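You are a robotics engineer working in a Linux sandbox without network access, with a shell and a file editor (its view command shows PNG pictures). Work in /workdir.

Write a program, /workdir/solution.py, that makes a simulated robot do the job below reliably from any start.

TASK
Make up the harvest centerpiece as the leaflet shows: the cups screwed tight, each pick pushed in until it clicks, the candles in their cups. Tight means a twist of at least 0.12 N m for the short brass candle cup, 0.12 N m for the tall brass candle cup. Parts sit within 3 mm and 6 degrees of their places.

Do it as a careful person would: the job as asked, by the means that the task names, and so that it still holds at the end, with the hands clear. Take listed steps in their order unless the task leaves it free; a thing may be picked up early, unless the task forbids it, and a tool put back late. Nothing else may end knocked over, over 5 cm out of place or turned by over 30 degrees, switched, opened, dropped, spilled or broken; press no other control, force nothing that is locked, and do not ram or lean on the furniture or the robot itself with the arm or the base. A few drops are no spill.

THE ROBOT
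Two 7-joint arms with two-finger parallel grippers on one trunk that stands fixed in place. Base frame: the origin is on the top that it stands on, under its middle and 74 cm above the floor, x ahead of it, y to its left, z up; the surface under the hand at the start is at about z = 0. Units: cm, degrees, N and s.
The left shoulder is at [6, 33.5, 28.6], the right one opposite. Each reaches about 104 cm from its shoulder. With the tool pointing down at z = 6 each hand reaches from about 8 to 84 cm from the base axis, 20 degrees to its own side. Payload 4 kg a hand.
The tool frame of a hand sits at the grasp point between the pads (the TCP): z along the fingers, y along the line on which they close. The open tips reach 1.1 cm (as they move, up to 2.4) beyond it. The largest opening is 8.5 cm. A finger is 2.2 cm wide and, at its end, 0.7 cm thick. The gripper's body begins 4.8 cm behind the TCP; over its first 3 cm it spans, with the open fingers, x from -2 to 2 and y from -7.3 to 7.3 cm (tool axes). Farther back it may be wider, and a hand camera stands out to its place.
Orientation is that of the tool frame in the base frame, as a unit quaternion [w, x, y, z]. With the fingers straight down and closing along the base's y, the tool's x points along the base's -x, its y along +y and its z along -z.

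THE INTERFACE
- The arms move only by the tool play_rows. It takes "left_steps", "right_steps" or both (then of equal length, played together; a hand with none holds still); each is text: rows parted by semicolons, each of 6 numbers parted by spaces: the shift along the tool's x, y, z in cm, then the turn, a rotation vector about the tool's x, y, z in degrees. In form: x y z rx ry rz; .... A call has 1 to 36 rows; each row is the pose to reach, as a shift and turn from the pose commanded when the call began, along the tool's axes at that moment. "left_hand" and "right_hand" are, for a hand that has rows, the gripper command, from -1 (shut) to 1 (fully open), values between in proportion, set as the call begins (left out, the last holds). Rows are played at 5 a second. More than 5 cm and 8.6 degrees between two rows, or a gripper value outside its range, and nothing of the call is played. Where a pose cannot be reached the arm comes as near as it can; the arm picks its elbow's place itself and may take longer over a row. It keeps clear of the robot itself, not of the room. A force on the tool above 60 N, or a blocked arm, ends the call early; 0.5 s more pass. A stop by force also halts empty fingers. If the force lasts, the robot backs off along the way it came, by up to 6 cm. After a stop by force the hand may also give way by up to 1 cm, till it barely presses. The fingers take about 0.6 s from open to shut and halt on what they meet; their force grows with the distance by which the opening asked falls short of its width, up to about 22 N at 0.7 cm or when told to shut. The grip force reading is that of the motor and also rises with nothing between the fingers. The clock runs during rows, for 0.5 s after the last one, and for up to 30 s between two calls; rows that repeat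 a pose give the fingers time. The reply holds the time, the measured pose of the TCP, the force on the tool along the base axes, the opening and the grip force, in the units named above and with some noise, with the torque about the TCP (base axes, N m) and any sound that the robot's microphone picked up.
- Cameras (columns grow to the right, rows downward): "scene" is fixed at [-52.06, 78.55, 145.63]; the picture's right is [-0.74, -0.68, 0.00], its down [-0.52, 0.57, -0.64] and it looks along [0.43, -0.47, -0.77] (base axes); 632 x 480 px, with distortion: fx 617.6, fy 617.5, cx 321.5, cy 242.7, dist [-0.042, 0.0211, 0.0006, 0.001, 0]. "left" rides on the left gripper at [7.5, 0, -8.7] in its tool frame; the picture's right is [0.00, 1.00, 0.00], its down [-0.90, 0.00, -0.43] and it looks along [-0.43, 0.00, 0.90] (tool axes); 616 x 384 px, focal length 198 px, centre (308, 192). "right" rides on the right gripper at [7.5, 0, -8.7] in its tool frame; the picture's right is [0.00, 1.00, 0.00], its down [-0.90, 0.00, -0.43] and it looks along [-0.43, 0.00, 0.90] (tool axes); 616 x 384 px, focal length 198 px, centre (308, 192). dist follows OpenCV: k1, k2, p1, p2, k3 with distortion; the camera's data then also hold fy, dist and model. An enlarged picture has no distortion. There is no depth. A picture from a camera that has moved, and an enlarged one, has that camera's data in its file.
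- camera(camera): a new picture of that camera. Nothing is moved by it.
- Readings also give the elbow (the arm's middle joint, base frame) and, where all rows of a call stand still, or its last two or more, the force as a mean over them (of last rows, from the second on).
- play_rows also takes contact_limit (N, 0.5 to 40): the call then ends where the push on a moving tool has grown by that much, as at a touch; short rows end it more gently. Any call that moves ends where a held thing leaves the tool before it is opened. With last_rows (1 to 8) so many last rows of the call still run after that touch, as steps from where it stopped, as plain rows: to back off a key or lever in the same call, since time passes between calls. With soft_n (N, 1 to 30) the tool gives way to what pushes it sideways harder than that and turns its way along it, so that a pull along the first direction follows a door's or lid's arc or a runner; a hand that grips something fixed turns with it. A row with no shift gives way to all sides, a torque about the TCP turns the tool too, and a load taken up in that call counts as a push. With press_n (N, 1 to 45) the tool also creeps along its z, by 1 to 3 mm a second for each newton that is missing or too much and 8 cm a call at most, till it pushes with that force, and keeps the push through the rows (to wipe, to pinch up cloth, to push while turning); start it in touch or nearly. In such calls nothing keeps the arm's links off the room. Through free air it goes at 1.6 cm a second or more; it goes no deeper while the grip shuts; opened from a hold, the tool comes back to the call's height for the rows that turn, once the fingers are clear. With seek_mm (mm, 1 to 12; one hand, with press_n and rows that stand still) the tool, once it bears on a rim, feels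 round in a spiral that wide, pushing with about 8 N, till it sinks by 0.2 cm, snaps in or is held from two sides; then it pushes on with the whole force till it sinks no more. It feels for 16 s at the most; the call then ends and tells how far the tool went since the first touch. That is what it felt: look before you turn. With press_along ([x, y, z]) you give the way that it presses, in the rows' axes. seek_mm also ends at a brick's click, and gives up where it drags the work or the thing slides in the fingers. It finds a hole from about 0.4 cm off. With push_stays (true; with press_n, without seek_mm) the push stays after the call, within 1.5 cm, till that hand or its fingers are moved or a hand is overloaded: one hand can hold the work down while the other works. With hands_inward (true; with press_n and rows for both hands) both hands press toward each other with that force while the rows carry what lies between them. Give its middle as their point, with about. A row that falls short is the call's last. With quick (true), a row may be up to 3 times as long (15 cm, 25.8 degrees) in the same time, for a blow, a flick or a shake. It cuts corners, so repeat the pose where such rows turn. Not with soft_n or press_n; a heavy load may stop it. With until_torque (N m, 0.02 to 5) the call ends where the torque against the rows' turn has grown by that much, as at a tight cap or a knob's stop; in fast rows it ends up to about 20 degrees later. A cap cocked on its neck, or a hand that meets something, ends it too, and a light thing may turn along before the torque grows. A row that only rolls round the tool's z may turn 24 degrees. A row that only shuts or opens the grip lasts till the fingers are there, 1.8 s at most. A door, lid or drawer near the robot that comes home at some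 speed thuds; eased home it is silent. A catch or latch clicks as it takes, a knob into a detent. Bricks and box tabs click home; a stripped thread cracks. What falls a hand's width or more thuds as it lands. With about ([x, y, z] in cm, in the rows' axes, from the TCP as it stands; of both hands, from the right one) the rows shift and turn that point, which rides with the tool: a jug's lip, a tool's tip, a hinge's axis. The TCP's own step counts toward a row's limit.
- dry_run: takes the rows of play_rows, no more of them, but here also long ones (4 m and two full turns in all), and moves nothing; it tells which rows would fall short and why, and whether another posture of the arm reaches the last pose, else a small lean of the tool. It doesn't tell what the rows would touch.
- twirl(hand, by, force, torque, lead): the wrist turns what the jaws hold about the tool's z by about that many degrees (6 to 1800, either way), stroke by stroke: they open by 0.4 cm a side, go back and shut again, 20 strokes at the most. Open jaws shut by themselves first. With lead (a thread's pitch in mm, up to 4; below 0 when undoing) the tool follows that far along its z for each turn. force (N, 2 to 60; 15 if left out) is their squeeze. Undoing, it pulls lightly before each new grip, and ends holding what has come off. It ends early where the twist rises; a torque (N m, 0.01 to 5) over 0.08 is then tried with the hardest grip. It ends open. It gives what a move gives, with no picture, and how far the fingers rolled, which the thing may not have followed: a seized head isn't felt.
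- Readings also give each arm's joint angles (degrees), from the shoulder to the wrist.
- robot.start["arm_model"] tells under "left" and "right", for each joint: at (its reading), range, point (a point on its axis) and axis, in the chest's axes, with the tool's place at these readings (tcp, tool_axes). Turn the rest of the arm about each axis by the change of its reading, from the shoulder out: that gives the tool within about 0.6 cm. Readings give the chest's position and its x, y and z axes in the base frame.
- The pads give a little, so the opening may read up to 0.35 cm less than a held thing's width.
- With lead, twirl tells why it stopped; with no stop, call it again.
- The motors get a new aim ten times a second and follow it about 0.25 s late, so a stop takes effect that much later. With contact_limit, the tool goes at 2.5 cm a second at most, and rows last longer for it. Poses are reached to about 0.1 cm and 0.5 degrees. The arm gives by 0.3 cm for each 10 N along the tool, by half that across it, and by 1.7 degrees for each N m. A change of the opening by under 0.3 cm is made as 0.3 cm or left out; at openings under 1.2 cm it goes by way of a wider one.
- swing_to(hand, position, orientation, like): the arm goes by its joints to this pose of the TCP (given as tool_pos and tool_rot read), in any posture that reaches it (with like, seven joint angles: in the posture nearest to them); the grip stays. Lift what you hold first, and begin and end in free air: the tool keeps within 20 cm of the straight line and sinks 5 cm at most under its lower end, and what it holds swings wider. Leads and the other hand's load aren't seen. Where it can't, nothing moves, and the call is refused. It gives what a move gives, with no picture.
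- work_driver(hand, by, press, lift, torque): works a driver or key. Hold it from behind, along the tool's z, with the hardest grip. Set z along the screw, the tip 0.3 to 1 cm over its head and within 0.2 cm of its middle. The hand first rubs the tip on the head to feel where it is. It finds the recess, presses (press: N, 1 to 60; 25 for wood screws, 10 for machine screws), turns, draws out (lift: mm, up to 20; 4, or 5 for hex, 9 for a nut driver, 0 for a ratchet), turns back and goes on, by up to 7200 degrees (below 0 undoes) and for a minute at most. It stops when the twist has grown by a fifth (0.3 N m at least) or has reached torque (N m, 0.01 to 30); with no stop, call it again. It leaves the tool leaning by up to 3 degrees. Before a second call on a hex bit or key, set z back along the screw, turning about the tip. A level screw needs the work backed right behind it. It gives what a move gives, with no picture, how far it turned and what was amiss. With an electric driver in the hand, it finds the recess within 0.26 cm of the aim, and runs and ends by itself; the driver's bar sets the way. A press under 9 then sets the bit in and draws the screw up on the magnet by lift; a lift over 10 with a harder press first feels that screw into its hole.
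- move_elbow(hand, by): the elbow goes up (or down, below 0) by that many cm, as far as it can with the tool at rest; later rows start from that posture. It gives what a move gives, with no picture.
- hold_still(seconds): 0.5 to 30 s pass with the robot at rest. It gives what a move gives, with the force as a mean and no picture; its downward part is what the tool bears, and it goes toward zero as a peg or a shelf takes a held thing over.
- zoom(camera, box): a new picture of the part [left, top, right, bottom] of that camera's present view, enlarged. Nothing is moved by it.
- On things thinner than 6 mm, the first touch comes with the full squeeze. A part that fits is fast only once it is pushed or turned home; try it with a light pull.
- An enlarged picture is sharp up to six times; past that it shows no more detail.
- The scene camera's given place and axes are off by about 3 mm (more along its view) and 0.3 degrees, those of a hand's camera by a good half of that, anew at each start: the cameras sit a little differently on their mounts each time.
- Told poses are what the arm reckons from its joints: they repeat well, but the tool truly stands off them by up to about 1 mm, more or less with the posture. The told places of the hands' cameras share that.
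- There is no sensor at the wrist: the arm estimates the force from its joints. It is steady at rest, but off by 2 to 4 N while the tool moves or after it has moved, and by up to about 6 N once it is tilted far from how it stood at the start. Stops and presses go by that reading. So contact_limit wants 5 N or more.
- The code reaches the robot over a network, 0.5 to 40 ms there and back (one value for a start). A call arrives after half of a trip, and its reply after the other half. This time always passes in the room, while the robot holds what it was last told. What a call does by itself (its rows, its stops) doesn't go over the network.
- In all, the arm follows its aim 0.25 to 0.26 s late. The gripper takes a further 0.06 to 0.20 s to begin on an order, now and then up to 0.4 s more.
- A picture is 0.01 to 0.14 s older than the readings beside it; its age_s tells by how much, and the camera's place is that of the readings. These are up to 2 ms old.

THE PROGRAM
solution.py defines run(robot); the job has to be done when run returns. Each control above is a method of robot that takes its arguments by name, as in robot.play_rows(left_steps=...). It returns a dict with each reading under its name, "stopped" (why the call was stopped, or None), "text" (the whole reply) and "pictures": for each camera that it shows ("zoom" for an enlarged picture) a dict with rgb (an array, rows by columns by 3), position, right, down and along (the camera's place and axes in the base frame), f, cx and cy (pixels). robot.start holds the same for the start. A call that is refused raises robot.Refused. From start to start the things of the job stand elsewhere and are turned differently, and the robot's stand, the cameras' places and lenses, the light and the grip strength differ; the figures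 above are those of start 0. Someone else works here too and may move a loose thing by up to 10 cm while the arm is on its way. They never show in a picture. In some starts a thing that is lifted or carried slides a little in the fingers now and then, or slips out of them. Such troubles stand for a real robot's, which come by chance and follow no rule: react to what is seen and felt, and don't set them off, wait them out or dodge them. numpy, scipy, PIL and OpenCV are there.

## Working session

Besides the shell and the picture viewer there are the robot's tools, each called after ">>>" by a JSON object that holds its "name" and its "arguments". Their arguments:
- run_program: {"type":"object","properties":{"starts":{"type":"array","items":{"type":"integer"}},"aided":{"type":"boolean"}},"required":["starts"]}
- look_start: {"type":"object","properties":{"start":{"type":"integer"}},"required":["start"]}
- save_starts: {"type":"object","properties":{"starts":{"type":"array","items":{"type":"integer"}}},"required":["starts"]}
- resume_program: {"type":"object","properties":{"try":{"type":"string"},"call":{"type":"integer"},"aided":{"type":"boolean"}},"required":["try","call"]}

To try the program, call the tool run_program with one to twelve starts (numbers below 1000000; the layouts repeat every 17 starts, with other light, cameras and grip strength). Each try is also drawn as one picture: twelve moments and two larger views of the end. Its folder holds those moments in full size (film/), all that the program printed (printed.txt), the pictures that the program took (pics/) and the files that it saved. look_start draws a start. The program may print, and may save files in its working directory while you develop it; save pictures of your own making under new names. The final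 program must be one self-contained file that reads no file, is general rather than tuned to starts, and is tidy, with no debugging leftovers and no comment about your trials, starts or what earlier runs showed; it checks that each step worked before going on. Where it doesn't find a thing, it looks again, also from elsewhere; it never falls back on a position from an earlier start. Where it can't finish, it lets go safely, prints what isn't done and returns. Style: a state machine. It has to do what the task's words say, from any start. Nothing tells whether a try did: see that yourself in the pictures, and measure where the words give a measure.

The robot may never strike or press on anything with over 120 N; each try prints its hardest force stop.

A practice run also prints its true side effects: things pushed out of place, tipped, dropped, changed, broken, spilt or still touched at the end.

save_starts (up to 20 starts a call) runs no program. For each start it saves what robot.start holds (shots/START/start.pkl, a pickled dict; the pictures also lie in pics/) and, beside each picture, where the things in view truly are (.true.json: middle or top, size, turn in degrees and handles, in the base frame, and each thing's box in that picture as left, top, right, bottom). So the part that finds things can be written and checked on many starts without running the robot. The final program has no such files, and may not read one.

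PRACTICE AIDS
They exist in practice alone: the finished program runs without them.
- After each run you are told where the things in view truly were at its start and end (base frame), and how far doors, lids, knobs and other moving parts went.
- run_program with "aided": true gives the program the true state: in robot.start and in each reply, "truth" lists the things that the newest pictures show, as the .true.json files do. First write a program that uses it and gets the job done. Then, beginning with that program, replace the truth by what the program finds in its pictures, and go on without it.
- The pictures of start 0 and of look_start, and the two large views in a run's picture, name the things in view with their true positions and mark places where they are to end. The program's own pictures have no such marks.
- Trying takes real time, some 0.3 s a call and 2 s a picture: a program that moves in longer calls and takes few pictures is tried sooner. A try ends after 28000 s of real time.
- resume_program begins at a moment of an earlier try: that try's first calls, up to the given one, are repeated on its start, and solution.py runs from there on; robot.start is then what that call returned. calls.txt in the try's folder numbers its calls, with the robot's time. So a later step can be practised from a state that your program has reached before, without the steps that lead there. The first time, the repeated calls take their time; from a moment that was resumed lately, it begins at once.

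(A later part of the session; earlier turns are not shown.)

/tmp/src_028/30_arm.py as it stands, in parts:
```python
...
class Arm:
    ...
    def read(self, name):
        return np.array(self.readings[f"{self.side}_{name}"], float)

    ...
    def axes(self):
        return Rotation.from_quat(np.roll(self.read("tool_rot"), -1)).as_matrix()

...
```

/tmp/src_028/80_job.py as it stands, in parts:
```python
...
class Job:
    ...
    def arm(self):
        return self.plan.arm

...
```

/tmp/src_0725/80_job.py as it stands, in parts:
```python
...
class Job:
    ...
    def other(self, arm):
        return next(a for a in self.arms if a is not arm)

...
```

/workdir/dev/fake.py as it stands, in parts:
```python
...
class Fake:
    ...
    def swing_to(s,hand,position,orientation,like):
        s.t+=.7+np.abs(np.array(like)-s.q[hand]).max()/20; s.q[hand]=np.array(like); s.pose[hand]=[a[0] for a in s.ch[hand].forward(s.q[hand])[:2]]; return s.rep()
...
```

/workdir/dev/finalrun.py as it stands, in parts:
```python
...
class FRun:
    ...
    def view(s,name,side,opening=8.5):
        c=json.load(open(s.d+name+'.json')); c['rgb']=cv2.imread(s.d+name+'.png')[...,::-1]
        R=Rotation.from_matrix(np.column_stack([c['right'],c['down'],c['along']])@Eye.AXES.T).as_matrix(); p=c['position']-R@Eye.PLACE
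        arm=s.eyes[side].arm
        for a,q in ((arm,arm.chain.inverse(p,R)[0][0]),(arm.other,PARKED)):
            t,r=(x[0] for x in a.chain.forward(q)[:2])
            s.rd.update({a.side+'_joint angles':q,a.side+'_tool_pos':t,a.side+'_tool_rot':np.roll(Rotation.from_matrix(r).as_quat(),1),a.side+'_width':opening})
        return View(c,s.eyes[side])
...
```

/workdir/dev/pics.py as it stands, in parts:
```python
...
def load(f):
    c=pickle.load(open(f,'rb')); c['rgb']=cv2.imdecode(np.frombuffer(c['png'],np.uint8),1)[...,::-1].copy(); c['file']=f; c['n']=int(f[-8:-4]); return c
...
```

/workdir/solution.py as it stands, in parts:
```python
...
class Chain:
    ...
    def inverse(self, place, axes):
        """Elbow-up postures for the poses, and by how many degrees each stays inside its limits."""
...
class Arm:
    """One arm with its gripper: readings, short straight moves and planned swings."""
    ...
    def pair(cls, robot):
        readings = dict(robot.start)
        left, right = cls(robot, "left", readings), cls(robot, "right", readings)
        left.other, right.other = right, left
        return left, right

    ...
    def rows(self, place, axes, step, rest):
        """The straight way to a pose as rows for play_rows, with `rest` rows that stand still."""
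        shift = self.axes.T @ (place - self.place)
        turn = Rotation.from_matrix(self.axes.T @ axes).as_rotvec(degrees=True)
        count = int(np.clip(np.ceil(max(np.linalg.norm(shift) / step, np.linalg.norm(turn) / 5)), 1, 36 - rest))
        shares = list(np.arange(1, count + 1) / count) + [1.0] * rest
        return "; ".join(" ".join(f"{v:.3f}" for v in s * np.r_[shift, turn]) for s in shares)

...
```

```bash
cd /workdir; free -m; ls -la runs/028_start72 runs/028_start72/*/ | head -50; cat runs/028_start72/printed.txt; tail -5 runs/028_start72/calls.txt; dmesg 2>/dev/null | tail -5; cat /sys/fs/cgroup/memory.events /sys/fs/cgroup/memory.max /sys/fs/cgroup/memory.peak 2>/dev/null
```

```text
               total        used        free      shared  buff/cache   available
Mem:            3984         302        3756          13          99        3682
Swap:              0           0           0
runs/028_start72:
total 1300
drwxr-xr-x  4 agent agent    4096 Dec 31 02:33 .
drwxr-xr-x 85 agent agent    4096 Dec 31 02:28 ..
-rw-r--r--  1 agent agent     410 Jan  1  1970 calls.txt
drwxr-xr-x  2 agent agent    4096 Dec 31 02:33 film
-rw-r--r--  1 agent agent 1211465 Jan  1  1970 film.png
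drwxr-xr-x  2 agent agent    4096 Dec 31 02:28 pics
-rw-r--r--  1 agent agent       0 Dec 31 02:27 printed.txt
-rw-r--r--  1 agent agent   95213 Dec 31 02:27 solution.py

runs/028_start72/film/:
total 3036
drwxr-xr-x 2 agent agent   4096 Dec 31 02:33 .
drwxr-xr-x 4 agent agent   4096 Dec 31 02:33 ..
-rw-r--r-- 1 agent agent 263927 Jan  1  1970 00_0s.png
-rw-r--r-- 1 agent agent 255630 Jan  1  1970 01_5s.png
-rw-r--r-- 1 agent agent 255630 Jan  1  1970 02_5s.png
-rw-r--r-- 1 agent agent 253805 Jan  1  1970 03_16s.png
-rw-r--r-- 1 agent agent 253624 Jan  1  1970 04_22s.png
-rw-r--r-- 1 agent agent 253624 Jan  1  1970 05_22s.png
-rw-r--r-- 1 agent agent 255415 Jan  1  1970 06_27s.png
-rw-r--r-- 1 agent agent 255415 Jan  1  1970 07_27s.png
-rw-r--r-- 1 agent agent 254008 Jan  1  1970 08_40s.png
-rw-r--r-- 1 agent agent 254667 Jan  1  1970 09_47s.png
-rw-r--r-- 1 agent agent 254667 Jan  1  1970 10_47s.png
-rw-r--r-- 1 agent agent 262937 Jan  1  1970 11_47s.png

runs/028_start72/pics/:
total 4600
drwxr-xr-x 2 agent agent   4096 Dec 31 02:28 .
drwxr-xr-x 4 agent agent   4096 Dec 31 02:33 ..
-rw-r--r-- 1 agent agent    193 Jan  1  1970 000_left.json
-rw-r--r-- 1 agent agent 274848 Jan  1  1970 000_left.png
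-rw-r--r-- 1 agent agent    193 Jan  1  1970 000_right.json
-rw-r--r-- 1 agent agent 298307 Jan  1  1970 000_right.png
-rw-r--r-- 1 agent agent    274 Jan  1  1970 000_scene.json
-rw-r--r-- 1 agent agent 468012 Jan  1  1970 000_scene.png
-rw-r--r-- 1 agent agent    197 Jan  1  1970 007_left.json
-rw-r--r-- 1 agent agent 308665 Jan  1  1970 007_left.png
-rw-r--r-- 1 agent agent    197 Jan  1  1970 008_zoom.json
-rw-r--r-- 1 agent agent 281561 Jan  1  1970 008_zoom.png
-rw-r--r-- 1 agent agent    199 Jan  1  1970 011_left.json
-rw-r--r-- 1 agent agent 311411 Jan  1  1970 011_left.png
-rw-r--r-- 1 agent agent    198 Jan  1  1970 012_zoom.json
-rw-r--r-- 1 agent agent 306183 Jan  1  1970 012_zoom.png
-rw-r--r-- 1 agent agent    197 Jan  1  1970 014_left.json
-rw-r--r-- 1 agent agent 339328 Jan  1  1970 014_left.png
-rw-r--r-- 1 agent agent    196 Jan  1  1970 015_zoom.json
-rw-r--r-- 1 agent agent 320532 Jan  1  1970 015_zoom.png
20 42.5 s zoom
21 44.3 s swing_to
22 47.0 s swing_to
23 47.0 s camera
24 47.1 s zoom
```

```bash
cd /workdir; head -30 runs/028_start78/printed.txt | cut -c1-200; awk '{print $4}' runs/028_start78/calls.txt | uniq -c | tail -14; awk 'NR>=130 && NR<=175' runs/028_start78/calls.txt | tr '\n' ';'; tail -3 runs/028_start78/calls.txt; ls runs/028_start78 runs/028_start78/pics | tail -20; cat src/20_kin.py
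```

```text
the short cup is not quite where it seemed to be
Traceback (most recent call last):
  File "solution.py", line 1964, in run
    Job(robot).run()
    ~~~~~~~~~~~~~~^^
  File "solution.py", line 1606, in run
    state = getattr(self, state.name.lower())()
  File "solution.py", line 1812, in carry
    self.reach(self.put)
    ~~~~~~~~~~^^^^^^^^^^
  File "solution.py", line 1644, in reach
    self.arm.reach(stance.top, stance.axes, self.space(self.arm))
    ~~~~~~~~~~~~~~^^^^^^^^^^^^^^^^^^^^^^^^^^^^^^^^^^^^^^^^^^^^^^^
  File "solution.py", line 389, in reach
    self.swing(self.chain.inverse(above, axes)[0][0], space)
    ~~~~~~~~~~^^^^^^^^^^^^^^^^^^^^^^^^^^^^^^^^^^^^^^^^^^^^^^
  File "solution.py", line 384, in swing
    self.leg(stop)
    ~~~~~~~~^^^^^^
  File "solution.py", line 407, in leg
    self.leg(goal)
    ~~~~~~~~^^^^^^
  File "solution.py", line 407, in leg
    self.leg(goal)
    ~~~~~~~~^^^^^^
  File "solution.py", line 406, in leg
      2 zoom
130 481.1 s play_rows;131 483.7 s swing_to;132 486.1 s swing_to;133 488.4 s swing_to;134 491.7 s swing_to;135 495.2 s swing_to;136 498.5 s play_rows;137 498.7 s zoom;138 500.0 s play_rows;139 502.9 s play_rows;140 504.0 s play_rows;141 506.1 s play_rows;142 507.9 s play_rows;143 508.1 s zoom;144 510.3 s play_rows;145 511.9 s swing_to;146 514.5 s play_rows;147 516.0 s play_rows;148 517.2 s play_rows;149 518.5 s play_rows;150 519.7 s play_rows;151 521.0 s play_rows;152 522.2 s play_rows;153 523.5 s play_rows;154 524.8 s play_rows;155 526.0 s play_rows;156 527.3 s play_rows;157 528.5 s play_rows;158 529.8 s play_rows;159 531.0 s play_rows;160 532.3 s play_rows;161 533.6 s play_rows;162 535.0 s play_rows;163 536.2 s play_rows;164 537.5 s play_rows;165 538.9 s play_rows;166 540.3 s play_rows;167 541.6 s play_rows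;168 543.0 s play_rows;169 544.2 s play_rows;170 545.5 s play_rows;171 546.7 s play_rows;172 548.0 s play_rows;173 549.2 s play_rows;174 550.4 s play_rows;175 551.7 s play_rows;1123 1790.8 s play_rows
1124 1792.1 s play_rows
1125 1793.3 s play_rows
114_zoom.json
114_zoom.png
119_zoom.json
119_zoom.png
125_zoom.json
125_zoom.png
134_zoom.json
134_zoom.png
141_zoom.json
141_zoom.png
146_zoom.json
146_zoom.png
147_zoom.json
147_zoom.png
158_zoom.json
158_zoom.png
168_zoom.json
168_zoom.png
174_zoom.json
174_zoom.png


# ---------------------------------------------------------------- kinematics and clearance

class Chain:
    """Kinematics of one arm, for many postures at once."""

    def __init__(self, model, chest):
        self.readings = np.array(model["at"], float)
        self.limits = np.array(model["range"], float)
        self.points = np.array(model["point"], float) + chest
        self.axes = unit(model["axis"])
        self.tcp = np.array(model["tcp"], float) + chest
        self.tool = Rotation.from_matrix(np.array(model["tool_axes"], float).T).as_matrix()
        self.shoulder = np.array([*self.points[0, :2], self.points[1, 2]])
        self.upper = np.linalg.norm(self.points[3] - self.points[1])
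        self.fore = np.linalg.norm(self.points[5] - self.points[3])
        self.hand = np.linalg.norm(self.tcp - self.points[5])
        self.sense = np.sign(self.axes[0, 2])

    def forward(self, q):
        """TCP places, tool axes, joint places and joint axes."""
        q = np.atleast_2d(q)
        turn, shift = np.tile(np.eye(3), (len(q), 1, 1)), np.zeros((len(q), 3))
        points, axes = np.empty((len(q), 7, 3)), np.empty((len(q), 7, 3))
        for i in range(7):
            points[:, i] = turn @ self.points[i] + shift
            axes[:, i] = turn @ self.axes[i]
            turn = turn @ spin(self.axes[i], q[:, i] - self.readings[i])
            shift = points[:, i] - turn @ self.points[i]
        return turn @ self.tcp + shift, turn @ self.tool, points, axes

    def inverse(self, place, axes):
        """Elbow-up postures for the poses, and by how many degrees each stays inside its limits."""
        place, axes = np.reshape(place, (-1, 3)), np.reshape(axes, (-1, 3, 3))
        wrist = place - self.hand * axes[:, :, 2] - self.shoulder
        span = np.linalg.norm(wrist, axis=1)
        a, b = self.upper, self.fore
        bend = np.degrees(np.arccos(np.clip((span ** 2 - a * a - b * b) / (2 * a * b), -1, 0.999)))
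        rise = np.degrees(np.arccos(np.clip((span ** 2 + a * a - b * b) / (2 * a * span), -1, 1)))
        bearing = np.degrees(np.arctan2(wrist[:, 1], wrist[:, 0]))
        pitch = np.degrees(np.arccos(wrist[:, 2] / span)) - rise
        forearm = spin(UP, bearing) @ spin([0, 1, 0], pitch + bend)
        rest = forearm.transpose(0, 2, 1) @ axes @ spin(UP, 180)
        q = np.stack([self.sense * bearing, pitch, 0 * span, bend,
                      -self.sense * np.degrees(np.arctan2(rest[:, 1, 2], rest[:, 0, 2])),
                      np.degrees(np.arccos(np.clip(rest[:, 2, 2], -1, 1))),
                      -self.sense * np.degrees(np.arctan2(rest[:, 2, 1], -rest[:, 2, 0]))], axis=1)
        free = [0, 1, 3, 4, 5, 6]
        for _ in range(5):
            tcp, tool, points, hinges = self.forward(q)
            twist = Rotation.from_matrix(axes @ tool.transpose(0, 2, 1)).as_rotvec()
            error = np.concatenate([(place - tcp) / 30, twist], axis=1)
            jac = np.concatenate([np.cross(hinges, tcp[:, None] - points) / 30, hinges], axis=2)[:, free]
            step = np.linalg.solve(jac @ jac.transpose(0, 2, 1) + 1e-5 * np.eye(6), jac @ error[..., None])
            q[:, free] += np.degrees(np.clip(step[..., 0], -0.2, 0.2))
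        q = (q + 180) % 360 - 180
        room = np.minimum(q - self.limits[:, 0], self.limits[:, 1] - q).min(axis=1)
        room = np.minimum(room, np.minimum(q[:, 3] - 8, q[:, 5] - 8))
        return q, np.where(np.linalg.norm(error, axis=1) < 2e-3, room, -99.0)

    def spheres(self, q, opening=8.5, load=()):
        """Balls that cover the hand, its load, the forearm and the upper arm: centres and radii."""
        tcp, tool, points, _ = self.forward(q)
        balls = np.array(hand_balls(opening) + list(load))
        along = np.linspace(0, 1, 8)[None, :, None]
        centres = [tcp[:, None] + np.einsum("nij,sj->nsi", tool, balls[:, :3]),
                   points[:, 5:6] + along * (points[:, 3:4] - points[:, 5:6]),
                   points[:, 3:4] + along[:, 1:] * (points[:, 1:2] - points[:, 3:4])]
        radii = [balls[:, 3], [5.3, 4.3, 4.3, 4.3, 4.4, 4.6, 5.2, 6.3], [5.6, 5, 5, 5, 5, 5.6, 6.2]]
        return np.concatenate(centres, axis=1), np.concatenate(radii)


def finger_reach(opening):
    """How far the finger tips stand beyond the TCP."""
    return 2.45 - 1.35 * (opening / 8.5) ** 2.5


def hand_balls(opening):
    """The gripper, its camera and the wrist as balls (x, y, z, radius) in the tool frame."""
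    tip, half = finger_reach(opening), opening / 2
    balls = [(0, 0, z, 4.0) for z in (-12.5, -16, -20, -24, -27)]
    balls += [(0, 0, -6.9, 2.1), (-4.6, 0, -9, 1.7), (-4.6, 0, -11, 1.7), (8, 0, -9.7, 2), (5.3, 0, -11.5, 1)]
    balls += [(5.5, y, -14.8, 2.1) for y in (-3, 0, 3)]
    for s in (-1, 1):
        balls += [(x, s * (half + 0.6), tip - back, 0.7) for x in (-0.5, 0.5) for back in (0.6, 1.7, 2.9)]
        balls += [(x, s * (half + 0.8), tip - 4.5, 1.0) for x in (-1, 1)]
        balls += [(0, s * (half + 2.0), tip - 5.2, 1.4), (0, s * (half / 2 + 4.1), tip / 2 - 6.4, 1.5),
                  (0, s * 5.8, -7.9, 1.6), (0, s * 2.4, -7, 2.1)]
    return balls


class Space:
    """What an arm has to keep clear of: rods, boxes and the flat bounds of the work place."""

    def __init__(self, rods=(), boxes=(), bounds=()):
        self.rods, self.boxes, self.bounds = list(rods), list(boxes), list(bounds)

    def __add__(self, other):
        return Space(self.rods + other.rods, self.boxes + other.boxes, self.bounds + other.bounds)

    def distance(self, points):
        nearest = np.full(points.shape[:-1], 99.0)
        for a, b, radius in self.rods:
            nearest = np.minimum(nearest, rod_distance(points, np.asarray(a), np.asarray(b)) - radius)
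        for centre, axes, half in self.boxes:
            out = np.abs((points - centre) @ axes) - half
            gap = np.linalg.norm(np.maximum(out, 0), axis=-1) + np.minimum(out.max(axis=-1), 0)
            nearest = np.minimum(nearest, gap)
        for normal, offset in self.bounds:
            nearest = np.minimum(nearest, points @ np.asarray(normal, float) - offset)
        return nearest

    def crossed(self, origin, points):
        """Which of the straight lines from the origin to the points pass through a rod or a box."""
        ways = points - origin
        hit = np.zeros(len(points), bool)
        for a, b, radius in self.rods:
            for centre in np.linspace(a, b, int(np.linalg.norm(np.subtract(b, a)) / radius * 1.5) + 2):
                hit |= rod_distance(centre, origin, points) < radius
        for centre, axes, half in self.boxes:
            start, local = (origin - centre) @ axes, ways @ axes + 1e-9
            low, high = (-half - start) / local, (half - start) / local
            enter, leave = np.minimum(low, high).max(axis=1), np.maximum(low, high).min(axis=1)
            hit |= (enter < leave) & (enter < 0.995) & (leave > 0)
        return hit


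def rod_distance(points, a, b):
    way, rel = b - a, points - a
    share = np.clip((rel * way).sum(axis=-1) / ((way * way).sum(axis=-1) + 1e-9), 0, 1)
    return np.linalg.norm(rel - share[..., None] * way, axis=-1)


# The robot's own parts are drawn 1 cm too large, since it keeps that far from itself.
POST = Space(rods=[((-0.5, 0, 10), (-16.4, 0, 73), 2.8), ((-16.4, 0, 73), (-13, 0, 97), 8.0),
                   ((0, 0, -1), (0, 0, 0), 5.6), ((0, 0, 0), (0, 0, 7), 4.4)],
             boxes=[(np.array([-1.8, 0, 9.1]), np.eye(3), np.array([10.2, 3.2, 2.1]))])


def column(chain):
    """The part of an arm that never moves out of the way."""
    return Space(rods=[(chain.shoulder * [1, 1, 0], chain.shoulder - [0, 0, 3], 5.8),
                       (chain.shoulder, chain.shoulder, 7.2)])


def body(chain, q):
    """A resting arm as an obstacle."""
    tcp, tool, points, _ = (a[0] for a in chain.forward(q))
    return column(chain) + Space(rods=[
        (points[1], points[3], 6.4), (points[3], points[3], 7.4), (points[3], points[5], 5.8),
        (points[5], tcp - 6 * tool[:, 2], 6.0), (tcp + tool @ [0, -4, -3], tcp + tool @ [0, 4, -3], 5.5),
        (tcp + tool @ [6, 0, -11], tcp + tool @ [5, 0, -14], 6.0)])


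def clearances(chain, q, space, opening=8.5, load=()):
    """For each posture, the gap of each ball to the space and to the arm's own column and upper arm."""
    centres, radii = chain.spheres(q, opening, load)
    gaps = space.distance(centres)
    outer = centres[:, :-14]
    own = np.minimum(column(chain).distance(outer), rod_distance(outer, centres[:, -8:-7], centres[:, -1:]) - 6.0)
    gaps[:, :-14] = np.minimum(gaps[:, :-14], own)
    return gaps - radii
```

View /workdir/runs/028_start78/film.png

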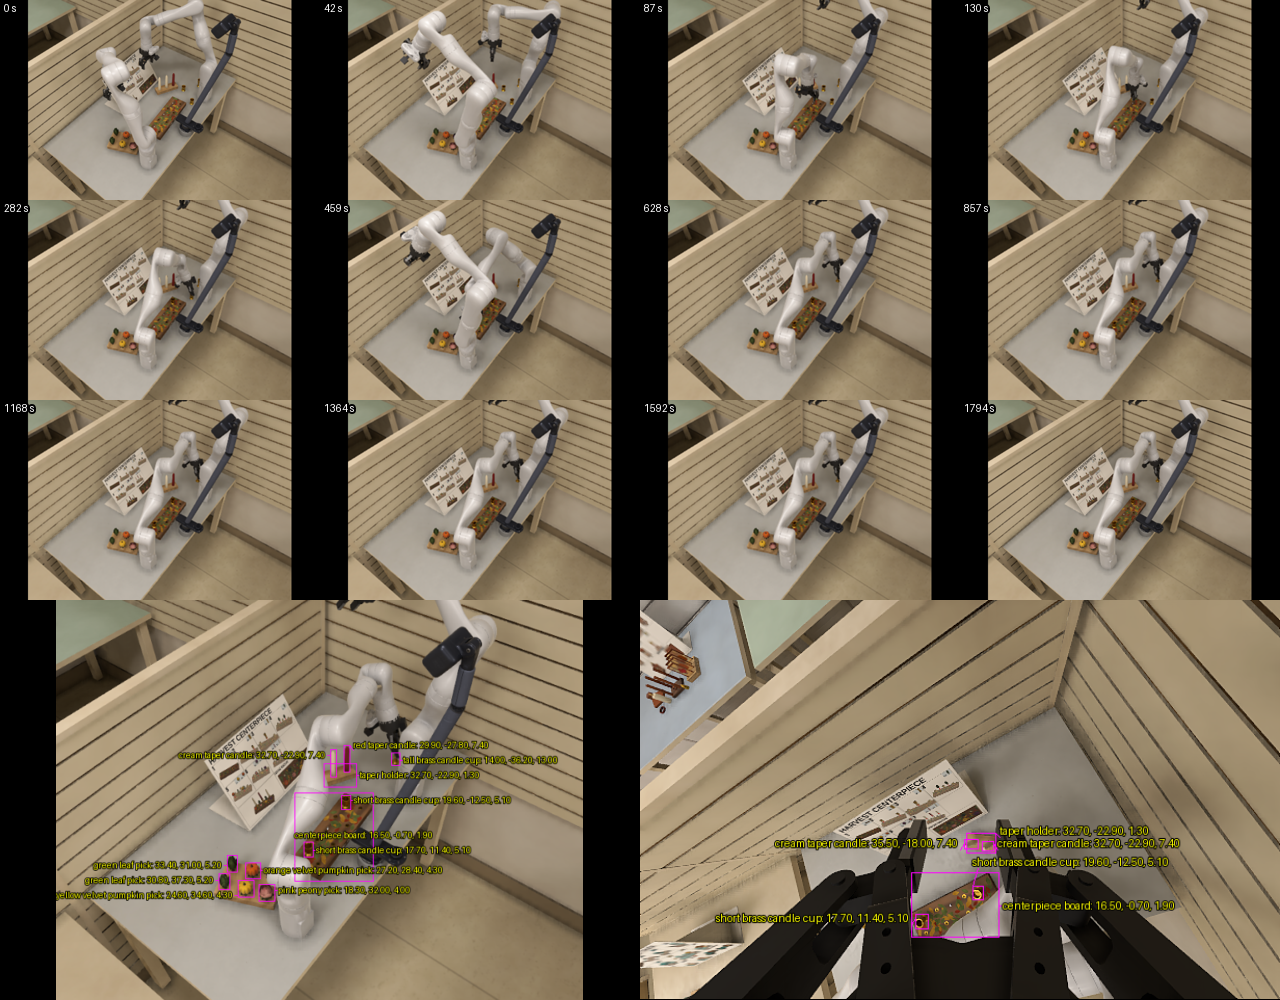

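>>> {"name": "save_starts", "arguments": {"starts": [72,78]}}

```text
shots/72: start.pkl, pics/000_scene.true.json, pics/000_right.true.json, pics/000_left.true.json
shots/78: start.pkl, pics/000_scene.true.json, pics/000_right.true.json, pics/000_left.true.json
```

```bash
cd /workdir; cat dev/finalrun.py; cat dev/fake.py; cat runs/028_start78/pics/174_zoom.json; echo; cat runs/028_start78/pics/168_zoom.json; cat src/52_fixtures.py
```

```text
"""Views from the pictures of a run of the final build (no logs): FRun(name).views(first,last)"""
exec(open('/workdir/dev/vis.py').read())
import json,os,re,pickle
cv2.setNumThreads(1)
class FRun:
    def __init__(s,name):
        n=int(re.search(r'start(\d+)',name).group(1)); s.d=f'/workdir/runs/{name}/pics/'
        s.start=pickle.load(open(f'/workdir/shots/{n%17}/start.pkl','rb'))
        s.start['pictures']={k:dict(f=json.load(open(s.d+f'000_{k}.json'))['f'],rgb=s.start['pictures'][k]['rgb']) for k in('left','right')}
        s.arms=Arm.pair(s); s.rd=s.arms[0].readings; s.eyes={a.side:Eye(a) for a in s.arms}
        s.names=sorted(f[:-4] for f in os.listdir(s.d) if f.endswith('.png') and not f.startswith('000'))
    def view(s,name,side,opening=8.5):
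        c=json.load(open(s.d+name+'.json')); c['rgb']=cv2.imread(s.d+name+'.png')[...,::-1]
        R=Rotation.from_matrix(np.column_stack([c['right'],c['down'],c['along']])@Eye.AXES.T).as_matrix(); p=c['position']-R@Eye.PLACE
        arm=s.eyes[side].arm
        for a,q in ((arm,arm.chain.inverse(p,R)[0][0]),(arm.other,PARKED)):
            t,r=(x[0] for x in a.chain.forward(q)[:2])
            s.rd.update({a.side+'_joint angles':q,a.side+'_tool_pos':t,a.side+'_tool_rot':np.roll(Rotation.from_matrix(r).as_quat(),1),a.side+'_width':opening})
        return View(c,s.eyes[side])
    def views(s,first,last,side=None):
        out=[]
        for n in s.names:
            if first<=int(n.split('_')[0])<=last:
                if not n.endswith('zoom'): side=n.split('_')[1]
                out.append(s.view(n,side))
        return out
"""Kinematic stand-in robot for logic tests: python3 dev/fake.py 0 1 2"""
import sys,pickle,time,glob,os,copy
sys.path.insert(0,'/workdir/dev')
files=sorted(glob.glob('/workdir/src/[1-4]*.py'))+['/workdir/dev/truescene.py','/workdir/dev/truesight.py']+sorted(glob.glob('/workdir/src/[6-9]*.py'))+['/workdir/dev/spy.py']
for f in files: exec(compile(open(f).read(),f,'exec'))
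from layouts import layout
def full_layout(n):
    T=layout(n); ph=[t for t in T if 'pick holder' in t['name']][0]
    for name,loc in (('purple peony pick',(3.4,-6.8)),('pink peony pick',(-3.4,-6.8))):
        if not any(t['name']==name for t in T):
            c=np.array(ph['centre'])+spin(UP,ph['yaw'])@[*loc,2.6]; T.append(dict(name=name,centre=c.tolist(),size=[4.3,4.3,7.2],yaw=0,tilt=0))
    if sum('short' in t['name'] for t in T)<2: T.append(dict(name='short brass candle cup',centre=[3,-14,2.1],size=[3,3,4.2],yaw=0,tilt=0))
    return T
class Fake:
    class Refused(Exception): pass
    def __init__(s,n):
        s.start=pickle.load(open(f'/workdir/shots/{n}/start.pkl','rb')); s.T=full_layout(n); s.start['truth']=s.T
        s.ch={k:Chain(s.start['arm_model'][k],np.array(s.start['chest position'])) for k in('left','right')}
        s.q={k:np.array(s.start[k+'_joint angles']) for k in s.ch}; s.w={k:8.52 for k in s.ch}; s.held={}; s.t=0; s.tw=0
        s.pose={k:[a[0] for a in s.ch[k].forward(s.q[k])[:2]] for k in s.ch}
    def rep(s,text='',**kw):
        r=dict(stopped=None,text=text,time_s=round(s.t,1),pictures={'zoom':dict(rgb=np.zeros((2,2,3),np.uint8))})
        for k in s.ch:
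            p,R=s.pose[k]
            if k in s.held: t,rel=s.held[k]; t['centre']=(p+R@rel).round(2).tolist()
            r.update({k+'_tool_pos':p,k+'_tool_rot':np.roll(Rotation.from_matrix(R).as_quat(),1),k+'_joint angles':s.q[k],k+'_width':s.w[k],k+'_contact_force':[0,0,0]})
        r['truth']=copy.deepcopy(s.T); r.update(kw); return r
    def camera(s,**k): return s.rep()
    zoom=camera
    def swing_to(s,hand,position,orientation,like):
        s.t+=.7+np.abs(np.array(like)-s.q[hand]).max()/20; s.q[hand]=np.array(like); s.pose[hand]=[a[0] for a in s.ch[hand].forward(s.q[hand])[:2]]; return s.rep()
    def twirl(s,hand,**k):
        s.tw+=1; s.w[hand]=4.2
        if hand in s.held: s.pose[hand][0]=s.pose[hand][0]-.3*UP; s.rep(); del s.held[hand]; s.t+=100; return s.rep(stopped='twist',**{'fingers rolled':1075})
        return s.rep(stopped='twist',**{'fingers rolled':5})
    def play_rows(s,**k):
        h='left' if 'left_steps' in k else 'right'; rows=np.array([r.split() for r in k[h+'_steps'].split(';')],float); s.t+=.5+len(rows)/5
        d=np.diff(np.vstack([np.zeros(6),rows]),axis=0)
        if np.linalg.norm(d[:,:3],axis=1).max()>5 or np.linalg.norm(d[:,3:],axis=1).max()>8.6 or len(rows)>36: raise s.Refused('rows')
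        p,R=s.pose[h]
        if h+'_hand' in k:
            w=(k[h+'_hand']+1)*4.26
            if w<.1:
                c=[t for t in s.T if kind_of(t) and np.linalg.norm(np.array(t['centre'][:2])-p[:2])<1]
                c.sort(key=lambda t:-t['centre'][2])
                if c: s.held[h]=(c[0],R.T@(c[0]['centre']-p)); w=kind_of(c[0]).width
            else: s.held.pop(h,None)
            s.w[h]=w
        p2,R2=p+R@rows[-1,:3],R@Rotation.from_rotvec(rows[-1,3:],degrees=True).as_matrix()
        if np.abs(rows).max()>0:
            q,room=s.ch[h].inverse(p2,R2)
            if room[0]>-5 or abs(s.q[h][2])>1:
                s.pose[h]=[p2,R2]
                if abs(s.q[h][2])<1: s.q[h]=q[0]
        text=''
        if 'press_n' in k and h in s.held and kind_of(s.held[h][0]).family=='pick' and k['press_n']==10: s.pose[h][0]=s.pose[h][0]-.55*UP; text='heard: snap'
        return s.rep(text)
if __name__=='__main__':
    for n in map(int,sys.argv[1:]):
        os.makedirs(f'/tmp/fake{n}',exist_ok=True); os.chdir(f'/tmp/fake{n}')
        rb=Fake(n); print('start',n,end=' '); run(rb); print('  sim time %.0f'%rb.t,flush=True)
{"position": [23.69, -35.72, 15.87], "right": [0.5007, -0.8656, -0.0048], "down": [-0.5825, -0.3411, 0.7378], "along": [-0.6403, -0.3666, -0.675], "f": 510.8, "cx": 308.0, "cy": 118.8, "age_s": 0.019}
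{"position": [23.76, -35.94, 15.78], "right": [0.5002, -0.866, -0.0056], "down": [-0.5822, -0.3411, 0.738], "along": [-0.641, -0.3658, -0.6747], "f": 571.6, "cx": 305.4, "cy": 251.0, "age_s": 0.032}

# ---------------------------------------------------------------- finding the leaflet, the board and the holders

TABLE_XS, TABLE_YS = np.arange(-7, 63, 0.5), np.arange(-62, 85, 0.5)
EYELETS = np.array([(seat.u, seat.v, BOARD_TOP) for seat in SEATS if seat.kind.family == "pick"])


def find_leaflet(views):
    """The leaning plane on which the views agree about a print, slid along till its dark photograph fits."""
    prints = [np.clip(blur(view.shade, 1.5) - blur(view.shade, 5), -0.12, 0.12) * view.clear() for view in views]
    darks = [np.clip(np.median(view.shade) - view.shade, 0, 0.8) for view in views]

    def face(pose, across, up):
        local = plane(across, up) @ spin([1, 0, 0], 60).T - [0, LEAFLET_SIZE[1] / 2, 0]
        return Leaflet(LEAFLET_SIZE, pose).point(local)

    def agreement(pose):
        points = face(pose, np.arange(-21, 22.0), np.arange(0.5, 30))
        values = np.array([view.sample(image, points) for view, image in zip(views, prints)])
        return (values.sum(axis=0) ** 2 - (values ** 2).sum(axis=0)).sum()

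    def photograph(pose):
        inside, beside = (blend(views, darks, face(pose, across, np.arange(3, 8.0))).mean()
                          for across in (np.arange(2, 19.5), [-1.5, -0.5, 0.5, 20.5, 21.5, 22.5]))
        return inside - beside

    pose = max((np.array([x, y, turn]) for x in np.arange(40, 62.0) for y in (-5, 10, 25)
                for turn in np.arange(-120, -59, 2.5)), key=agreement)
    for reach in (35, 4):
        along = np.append(spin(UP, pose[2])[:2, 0], 0)
        pose = max(pose + np.outer(np.arange(-reach, reach, 0.7), along), key=photograph)
        pose = max((pose + [x, 0, turn] for x in np.arange(-2.5, 2.6, 0.5) for turn in range(-4, 5)), key=agreement)
    return Leaflet(LEAFLET_SIZE, pose)


def find_block(inside, around, size):
    """The rectangle of that size with most of one table map inside it and of another round it, and its score."""
    best = (None, -np.inf)
    reach = np.ceil(np.hypot(*size[:2]) / 2) + 2
    offsets = plane(*[np.arange(-reach, reach + 0.1, 0.5)] * 2)
    for turn in np.arange(-180, 0, min(50 / max(size[:2]), 15)):
        beyond = (np.abs(offsets @ spin(UP, turn))[..., :2] - np.array(size[:2]) / 2).max(axis=-1)
        core, ring = np.clip(0.5 - beyond * 2, 0, 1), 1.0 * ((beyond > 0.4) & (beyond < 2))
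        score = sum(cv2.filter2D(np.float32(image), -1, mask / mask.sum(), borderType=cv2.BORDER_CONSTANT)
                    for image, mask in ((inside, core), (around, ring))) - 1
        i, j = np.unravel_index(np.argmax(score), score.shape)
        if score[i, j] > best[1]:
            best = Block(size, np.array([TABLE_XS[i], TABLE_YS[j], turn])), score[i, j]
    return best


def hole_likeness(view, pixels_per_cm):
    """High where a small dark spot lies in a brighter ring."""
    return blur(view.shade, 0.55 * pixels_per_cm) - blur(view.shade, 0.17 * pixels_per_cm)


def turn_board(views, board):
    """Settle the rough board on its eyelets, which also tell its front from its back."""
    xs = np.arange(-21, 21, 0.15)
    grid = board.point(plane(xs, xs[70:-70], EYELETS[0, 2]))
    likeness = blend(views, [hole_likeness(view, view.scale(board.point([0, 0, 3]))) for view in views], grid)
    likeness = np.float32(np.minimum(likeness, 0.3))
    shifts = plane(np.arange(-2.5, 2.5, 0.12), np.arange(-1.5, 1.5, 0.12)).reshape(-1, 1, 3)
    best = (-np.inf, None)
    for turn in np.add.outer([0, 180], np.arange(-4, 4.1, 0.5)).ravel():
        local = (shifts + EYELETS @ spin(UP, turn).T)[..., :2]
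        scores = lookup(likeness, (local - [xs[0], xs[70]])[..., ::-1] / 0.15).mean(axis=1)
        k = np.argmax(scores)
        if scores[k] > best[0]:
            best = scores[k], np.array([*board.point(shifts[k, 0])[:2], board.pose[2] + turn])
    return Block(BOARD_SIZE, best[1])


def eyelet_pixels(view, board):
    """The eyelets that the view shows, with the pixel at the middle of each hole."""
    found = []
    offsets = plane(*[np.arange(-1.2, 1.21, 0.04)] * 2)
    for local in EYELETS[view.sees(board.point(EYELETS))]:
        points = board.point(local + offsets)
        patch = view.sample(view.shade, points)
        likeness = (blur(patch, 12) - blur(patch, 4)) * (np.linalg.norm(offsets, axis=-1) < 0.75)
        peak = np.unravel_index(np.argmax(likeness), patch.shape)
        middle = offsets[peak]
        for _ in range(3):
            radius = np.linalg.norm(offsets - middle, axis=-1)
            dark, ring = patch[radius < 0.15].mean(), np.percentile(patch[(radius > 0.45) & (radius < 0.6)], 20)
            weight = np.clip((ring - patch) / max(ring - dark, 0.05) * 2.5 - 0.75, 0, 1) * (radius < 0.52)
            middle = np.tensordot(weight, offsets, 2) / max(weight.sum(), 1e-6)
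        if ring - dark > 0.3:
            found.append((local, view.project(board.point(local + middle))))
    return found


def calibrate_eye(eye, views, board):
    """Fit the camera's mounting and the board's pose to the eyelets seen with the hand rolled different ways."""
    sightings = [(view, local, pixel) for view in views for local, pixel in eyelet_pixels(view, board)]
    if len(sightings) < 10:
        raise Trouble("the board's eyelets are not seen")

    def misses(values):
        board.pose, eye.error = values[:3], values[3:]
        pixels = np.array([view.project(board.point(local)) - pixel for view, local, pixel in sightings])
        return np.r_[pixels.ravel() / 0.3, eye.error / 0.2]

    fit = least_squares(misses, np.r_[board.pose, np.zeros(6)], loss="soft_l1", f_scale=1.5, diff_step=1e-5)
    if np.median(np.abs(misses(fit.x)[:-6])) > 2:
        eye.error = np.zeros(6)
        raise Trouble("the eyelets do not fit the board")
    eye.calibrated = True
```

```bash
cd /workdir; cat > /tmp/m78.py <<'E'
exec(open('/workdir/dev/finalrun.py').read())
np.set_printoptions(precision=1,suppress=True,linewidth=160)
R=FRun('028_start78'); v=R.view('174_zoom','left',2.88); arm=R.eyes['left'].arm
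print('tcp',arm.place,'heading axes',arm.axes[:,0],'q',arm.joints); print('shoulders',arm.chain.shoulder,arm.other.chain.shoulder, arm.other.chain.points[:2])
T=json.load(open('/workdir/shots/78/pics/000_scene.true.json')); T=T if isinstance(T,list) else T.get('things',T)
print(type(T), [ (t['name']) for t in T][:3] if isinstance(T,list) else list(T)[:5])
E
OMP_NUM_THREADS=1 timeout 500 python3 /tmp/m78.py; cat dev/truescene.py dev/layouts.py
```

```text
tcp [ 14.8 -40.8  10.6] heading axes [ 0.8  0.5 -0.4] q [  74.3   69.8    0.    27.1  -21.9   78.4 -100.9]
shoulders [ 6.  33.  28.6] [  6.  -33.   28.6] [[  6.  -33.   15.7]
 [  6.  -33.5  28.6]]
<class 'list'> ['centerpiece board', 'cream taper candle', 'red taper candle']
KIND_OF={'short brass':SHORT_CUP,'tall brass':TALL_CUP,'green leaf':LEAF,'yellow velvet':YELLOW_PUMPKIN,'orange velvet':ORANGE_PUMPKIN,'purple peony':PURPLE_PEONY,'pink peony':PINK_PEONY,'red taper':RED_CANDLE,'cream taper':CREAM_CANDLE}
def kind_of(t):
    return next((k for n,k in KIND_OF.items() if t['name'].startswith(n)),None)
def true_part(t):
    k=kind_of(t); return Part(k,np.array(t['centre'],float)-UP*t['size'][2]/2)
def fill_scene(sc,T):
    sc.holders={}; sc.loose=[]
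    for t in T:
        pose=np.array([*t['centre'][:2],t['yaw']],float)
        if 'board' in t['name']: sc.board=Block(BOARD_SIZE,pose)
    for t in T:
        pose=np.array([*t['centre'][:2],t['yaw']],float)
        if 'leaflet' in t['name']: sc.leaflet=Leaflet(LEAFLET_SIZE,pose)
        elif 'pick holder' in t['name']: sc.holders['pick']=Block(HOLDERS['pick'][0],pose)
        elif 'taper holder' in t['name']: sc.holders['candle']=Block(HOLDERS['candle'][0],pose)
        elif kind_of(t):
            p=true_part(t)
            if not any(s.kind is p.kind and np.linalg.norm(sc.berth(s).foot-p.foot)<1 for s in sc.seated): sc.loose.append(p)
import json,glob,numpy as np
def layout(s):
    T=[]
    for f in sorted(glob.glob(f'/workdir/shots/{s}/pics/*.true.json')):
        for t in json.load(open(f))['things']:
            if not any(x['name']==t['name'] and np.linalg.norm(np.array(x['centre'])-t['centre'])<.5 for x in T): T.append(t)
    return T
if __name__=='__main__':
  for s in range(17):
    T=layout(s)
    def g(n): return ' '.join('(%.0f,%.0f%s)'%(t['centre'][0],t['centre'][1],',y%d'%t['yaw'] if n in('board','pick holder','taper holder','leaflet') else '') for t in T if n in t['name'])
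    print(s,len(T),'B',g('board'),'S',g('short'),'T',g('tall'),'PH',g('pick holder'),'TH',g('taper holder'),'L',g('leaflet'))
```

```bash
cd /workdir; cat > /tmp/x78.py <<'E'

def run(robot):
    import pickle
    st=pickle.load(open('/workdir/shots/78/start.pkl','rb')); st.update(robot.start)
    class R:
        start=st
        def __getattr__(s,n): return getattr(robot,n)
    left,right=Arm.pair(R()); f=open('log.txt','w')
    def log(*a): print(*a,file=f,flush=True)
    log(robot.start.get('text'))
    log({k:v for k,v in left.readings.items() if k.startswith(('left_','right_'))})
    pickle.dump({k:v for k,v in left.readings.items() if k.startswith(('left_','right_'))},open('rd.pkl','wb'))
    for d in ([0,2,0],[0,6,0],[-1,2,0],[-2,0,0],[2,0,0],[0,-2,0],[0,0,2],[0,0,6],[0,0,-2],[2,4,0],[0,4,3]):
        r=robot.dry_run(left_steps=left.rows(left.place+d,left.axes,0.5,0)); log(d,r['text'][:500])
    for d in ([0,2,0],[0,0,3],[3,0,0]):
        q=left.chain.inverse(left.place+d,left.axes)[0][0]
        try:
            r=robot.swing_to(hand='left',position=(left.place+d).tolist(),like=q.tolist(),orientation=np.roll(Rotation.from_matrix(left.axes).as_quat(),1).tolist()); log('swing',d,r['text'][:700]); break
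        except robot.Refused as e: log('swing',d,'refused',e)
E
cat src/[1-4]*.py /tmp/x78.py > solution.py
```

```text
(no output)
```

>>> {"name": "resume_program", "arguments": {"try": "028_start78", "call": 152, "aided": true}}

```text
start 78: the program ran to its end; ended at 521 s after 13 calls; force stops 0; side effects: cp cup is still touched; picture: runs/030_start78/film.png
truly, at the start (base frame, cm): centerpiece board middle [16.5, -0.7, 1.9], turned -86.0 degrees; cream taper candle middle [32.7, -22.9, 7.4], turned -120.0 degrees; red taper candle middle [29.9, -27.8, 7.4], turned -120.0 degrees; cream taper candle middle [35.5, -18.0, 7.4], turned -120.0 degrees; short brass candle cup middle [9.8, -22.5, 2.1], turned -89.0 degrees; tall brass candle cup middle [14.8, -40.8, 3.3], turned -123.0 degrees; short brass candle cup middle [21.9, -30.0, 2.1], turned -90.0 degrees; orange velvet pumpkin pick middle [27.2, 28.4, 4.3], turned -67.0 degrees; pink peony pick middle [18.3, 32.0, 4.0], turned -67.0 degrees; yellow velvet pumpkin pick middle [24.6, 34.6, 4.3], turned -67.0 degrees; green leaf pick middle [30.8, 37.3, 5.2], turned -67.0 degrees; green leaf pick middle [33.4, 31.0, 5.2], turned -67.0 degrees; centerpiece leaflet middle [51.7, -5.5, 13.3], turned -87.0 degrees; taper holder middle [32.7, -22.9, 1.3], turned -120.0 degrees; pick holder middle [25.9, 31.5, 1.4], turned -67.0 degrees
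truly, at the end (base frame, cm): centerpiece board middle [16.5, -0.7, 1.9], turned -85.0 degrees; cream taper candle middle [32.7, -22.9, 7.4], turned -120.0 degrees; red taper candle middle [29.9, -27.8, 7.4], turned -120.0 degrees; cream taper candle middle [35.5, -18.0, 7.4], turned -120.0 degrees; short brass candle cup middle [17.7, 11.4, 5.1], turned -118.0 degrees; tall brass candle cup middle [14.0, -36.2, 16.0], turned -126.0 degrees; short brass candle cup middle [19.6, -12.5, 5.1], turned -90.0 degrees; orange velvet pumpkin pick middle [27.2, 28.4, 4.3], turned -67.0 degrees; pink peony pick middle [18.3, 32.0, 4.0], turned -67.0 degrees; yellow velvet pumpkin pick middle [24.6, 34.6, 4.3], turned -67.0 degrees; green leaf pick middle [30.8, 37.3, 5.2], turned -67.0 degrees; green leaf pick middle [33.4, 31.0, 5.2], turned -67.0 degrees; taper holder middle [32.7, -22.9, 1.3], turned -120.0 degrees
```

```bash
cd /workdir; cp /tmp/final_021.py solution.py; cat runs/030_start78/log.txt | cut -c1-600; ls runs | tail -5
```

```text
time_s: 519.0
left_tool_pos: [14.08, -36.41, 15.54]
left_tool_rot: [-0.005, 0.955, 0.24, -0.175]
left_contact_force: [-0.5, -1.0, -1.0]
left_torque: [0.23, -0.07, -0.05]
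left_width: 2.87
left_finger_force: 23.4
left_joint angles: [70.0, 66.7, -22.7, 27.1, 0.6, 87.3, -107.6]
left_elbow: [19.71, -3.0, 45.4]
left hand out of reach, approached as far as the arm can: row 1 (row 1: the arm would meet the robot's body; short by 0.7 cm and 1.0 degrees)
right_tool_pos: [35.05, -32.88, 66.08]
right_tool_rot: [-0.077, 0.922, -0.245, 0.291]
right_contact_force: [1.4, 0.2, 0.9]
right_torque: [-0.28, 0.17, -0.04]
right_width: 4.36
right_finger_force: 0.0
right_joint angles: [-0.3, -15.1, -0.1, 60.1, -0.2, 99.9, -29.5]
right_elbow: [-4.99, -33.51, 69.22]
left joints allow a turn about the tool's z of: [90.0, 0.0]
chest position: [-0.0, -0.01, 28.57]
chest axes: [[1.0, 0.0, 0.0], [0.0, 1.0, 0.0], [0.0, 0.0, 1.0]]
{'left_tool_pos': [14.08, -36.41, 15.54], 'left_tool_rot': [-0.005, 0.955, 0.24, -0.175], 'left_contact_force': [-0.5, -1.0, -1.0], 'left_torque': [0.23, -0.07, -0.05], 'left_width': 2.87, 'left_finger_force': 23.4, 'left_joint angles': [70.0, 66.7, -22.7, 27.1, 0.6, 87.3, -107.6], 'left_elbow': [19.71, -3.0, 45.4], 'right_tool_pos': [35.05, -32.88, 66.08], 'right_tool_rot': [-0.077, 0.922, -0.245, 0.291], 'right_contact_force': [1.4, 0.2, 0.9], 'right_torque': [-0.28, 0.17, -0.04], 'right_width': 4.36, 'right_finger_force': 0.0, 'right_joint angles': [-0.3, -15.1, -0.1, 60.1, -0.2, 99.9, -29.
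[0, 2, 0] left hand would fall short: row 1, 2, 3, 4 (row 1: the arm would meet the robot's body; short by 0.5 cm and 0.0 degrees; no clear posture reaches the last pose from here)
[0, 6, 0] left hand would fall short: row 1, 2, 3, 4, 5, 6, 7, 8, 9, 10, 11, 12 (row 1: the arm would meet the robot's body; short by 0.5 cm and 0.0 degrees; another posture of the arm reaches the last pose)
[-1, 2, 0] left hand would fall short: row 1, 2, 3, 4, 5 (row 1: the arm would meet the robot's body; short by 0.5 cm and 0.0 degrees; no clear posture reaches the last pose from here)
[-2, 0, 0] left hand would fall short: row 1, 2, 3, 4 (row 1: the arm would meet the robot's body; short by 0.5 cm and 0.0 degrees; no clear posture reaches the last pose from here)
[2, 0, 0] every row is in reach
[0, -2, 0] left hand would fall short: row 1 (row 1: the arm would meet the robot's body; short by 0.5 cm and 0.0 degrees; another posture of the arm reaches the last pose)
[0, 0, 2] left hand would fall short: row 1, 2, 3, 4 (row 1: the arm would meet the robot's body; short by 0.5 cm and 0.0 degrees; another posture of the arm reaches the last pose)
[0, 0, 6] left hand would fall short: row 1, 2, 3, 4, 5 (row 1: the arm would meet the robot's body; short by 0.5 cm and 0.0 degrees; another posture of the arm reaches the last pose)
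[0, 0, -2] left hand would fall short: row 2, 3, 4 (row 2: the arm would meet the robot's body; short by 0.3 cm and 0.0 degrees; no clear posture reaches the last pose from here)
[2, 4, 0] every row is in reach
[0, 4, 3] left hand would fall short: row 1, 2, 3, 4, 5, 6, 7, 8, 9, 10 (row 1: the arm would meet the robot's body; short by 0.5 cm and 0.0 degrees; no clear posture reaches the last pose from here)
swing [0, 2, 0] refused it found no way there; nothing moved
swing [0, 0, 3] time_s: 521.0
left_tool_pos: [14.05, -36.43, 18.56]
left_tool_rot: [-0.006, 0.955, 0.24, -0.176]
left_contact_force: [-0.2, -0.3, -0.4]
left_torque: [0.12, -0.06, 0.09]
left_width: 2.87
left_finger_force: 24.1
left_joint angles: [74.3, 65.4, -1.0, 21.9, -19.2, 93.5, -104.1]
left_elbow: [16.89, -3.71, 46.1]
right_tool_pos: [35.05, -32.88, 66.08]
right_tool_rot: [-0.077, 0.922, -0.245, 0.291]
right_contact_force: [1.2, 0.3, 1.0]
right_torque: [-0.28, 0.16, -0.05]
right_width: 4.36
right_finger_force: 0.1
right_joint angles: [-0.3, -15.1, -0.1, 60.1, -0.2, 99.9, -29.5]
right_elbow: [-4.99, -33.51, 69.22]
chest position: [-0.0, -0.01, 28.57]
chest axes: [[1.0, 0.0, 0.0], [0.0, 1.0, 0.0], [0.0, 0
028_start79
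028_start80
028_start81
028_start82
030_start78
```

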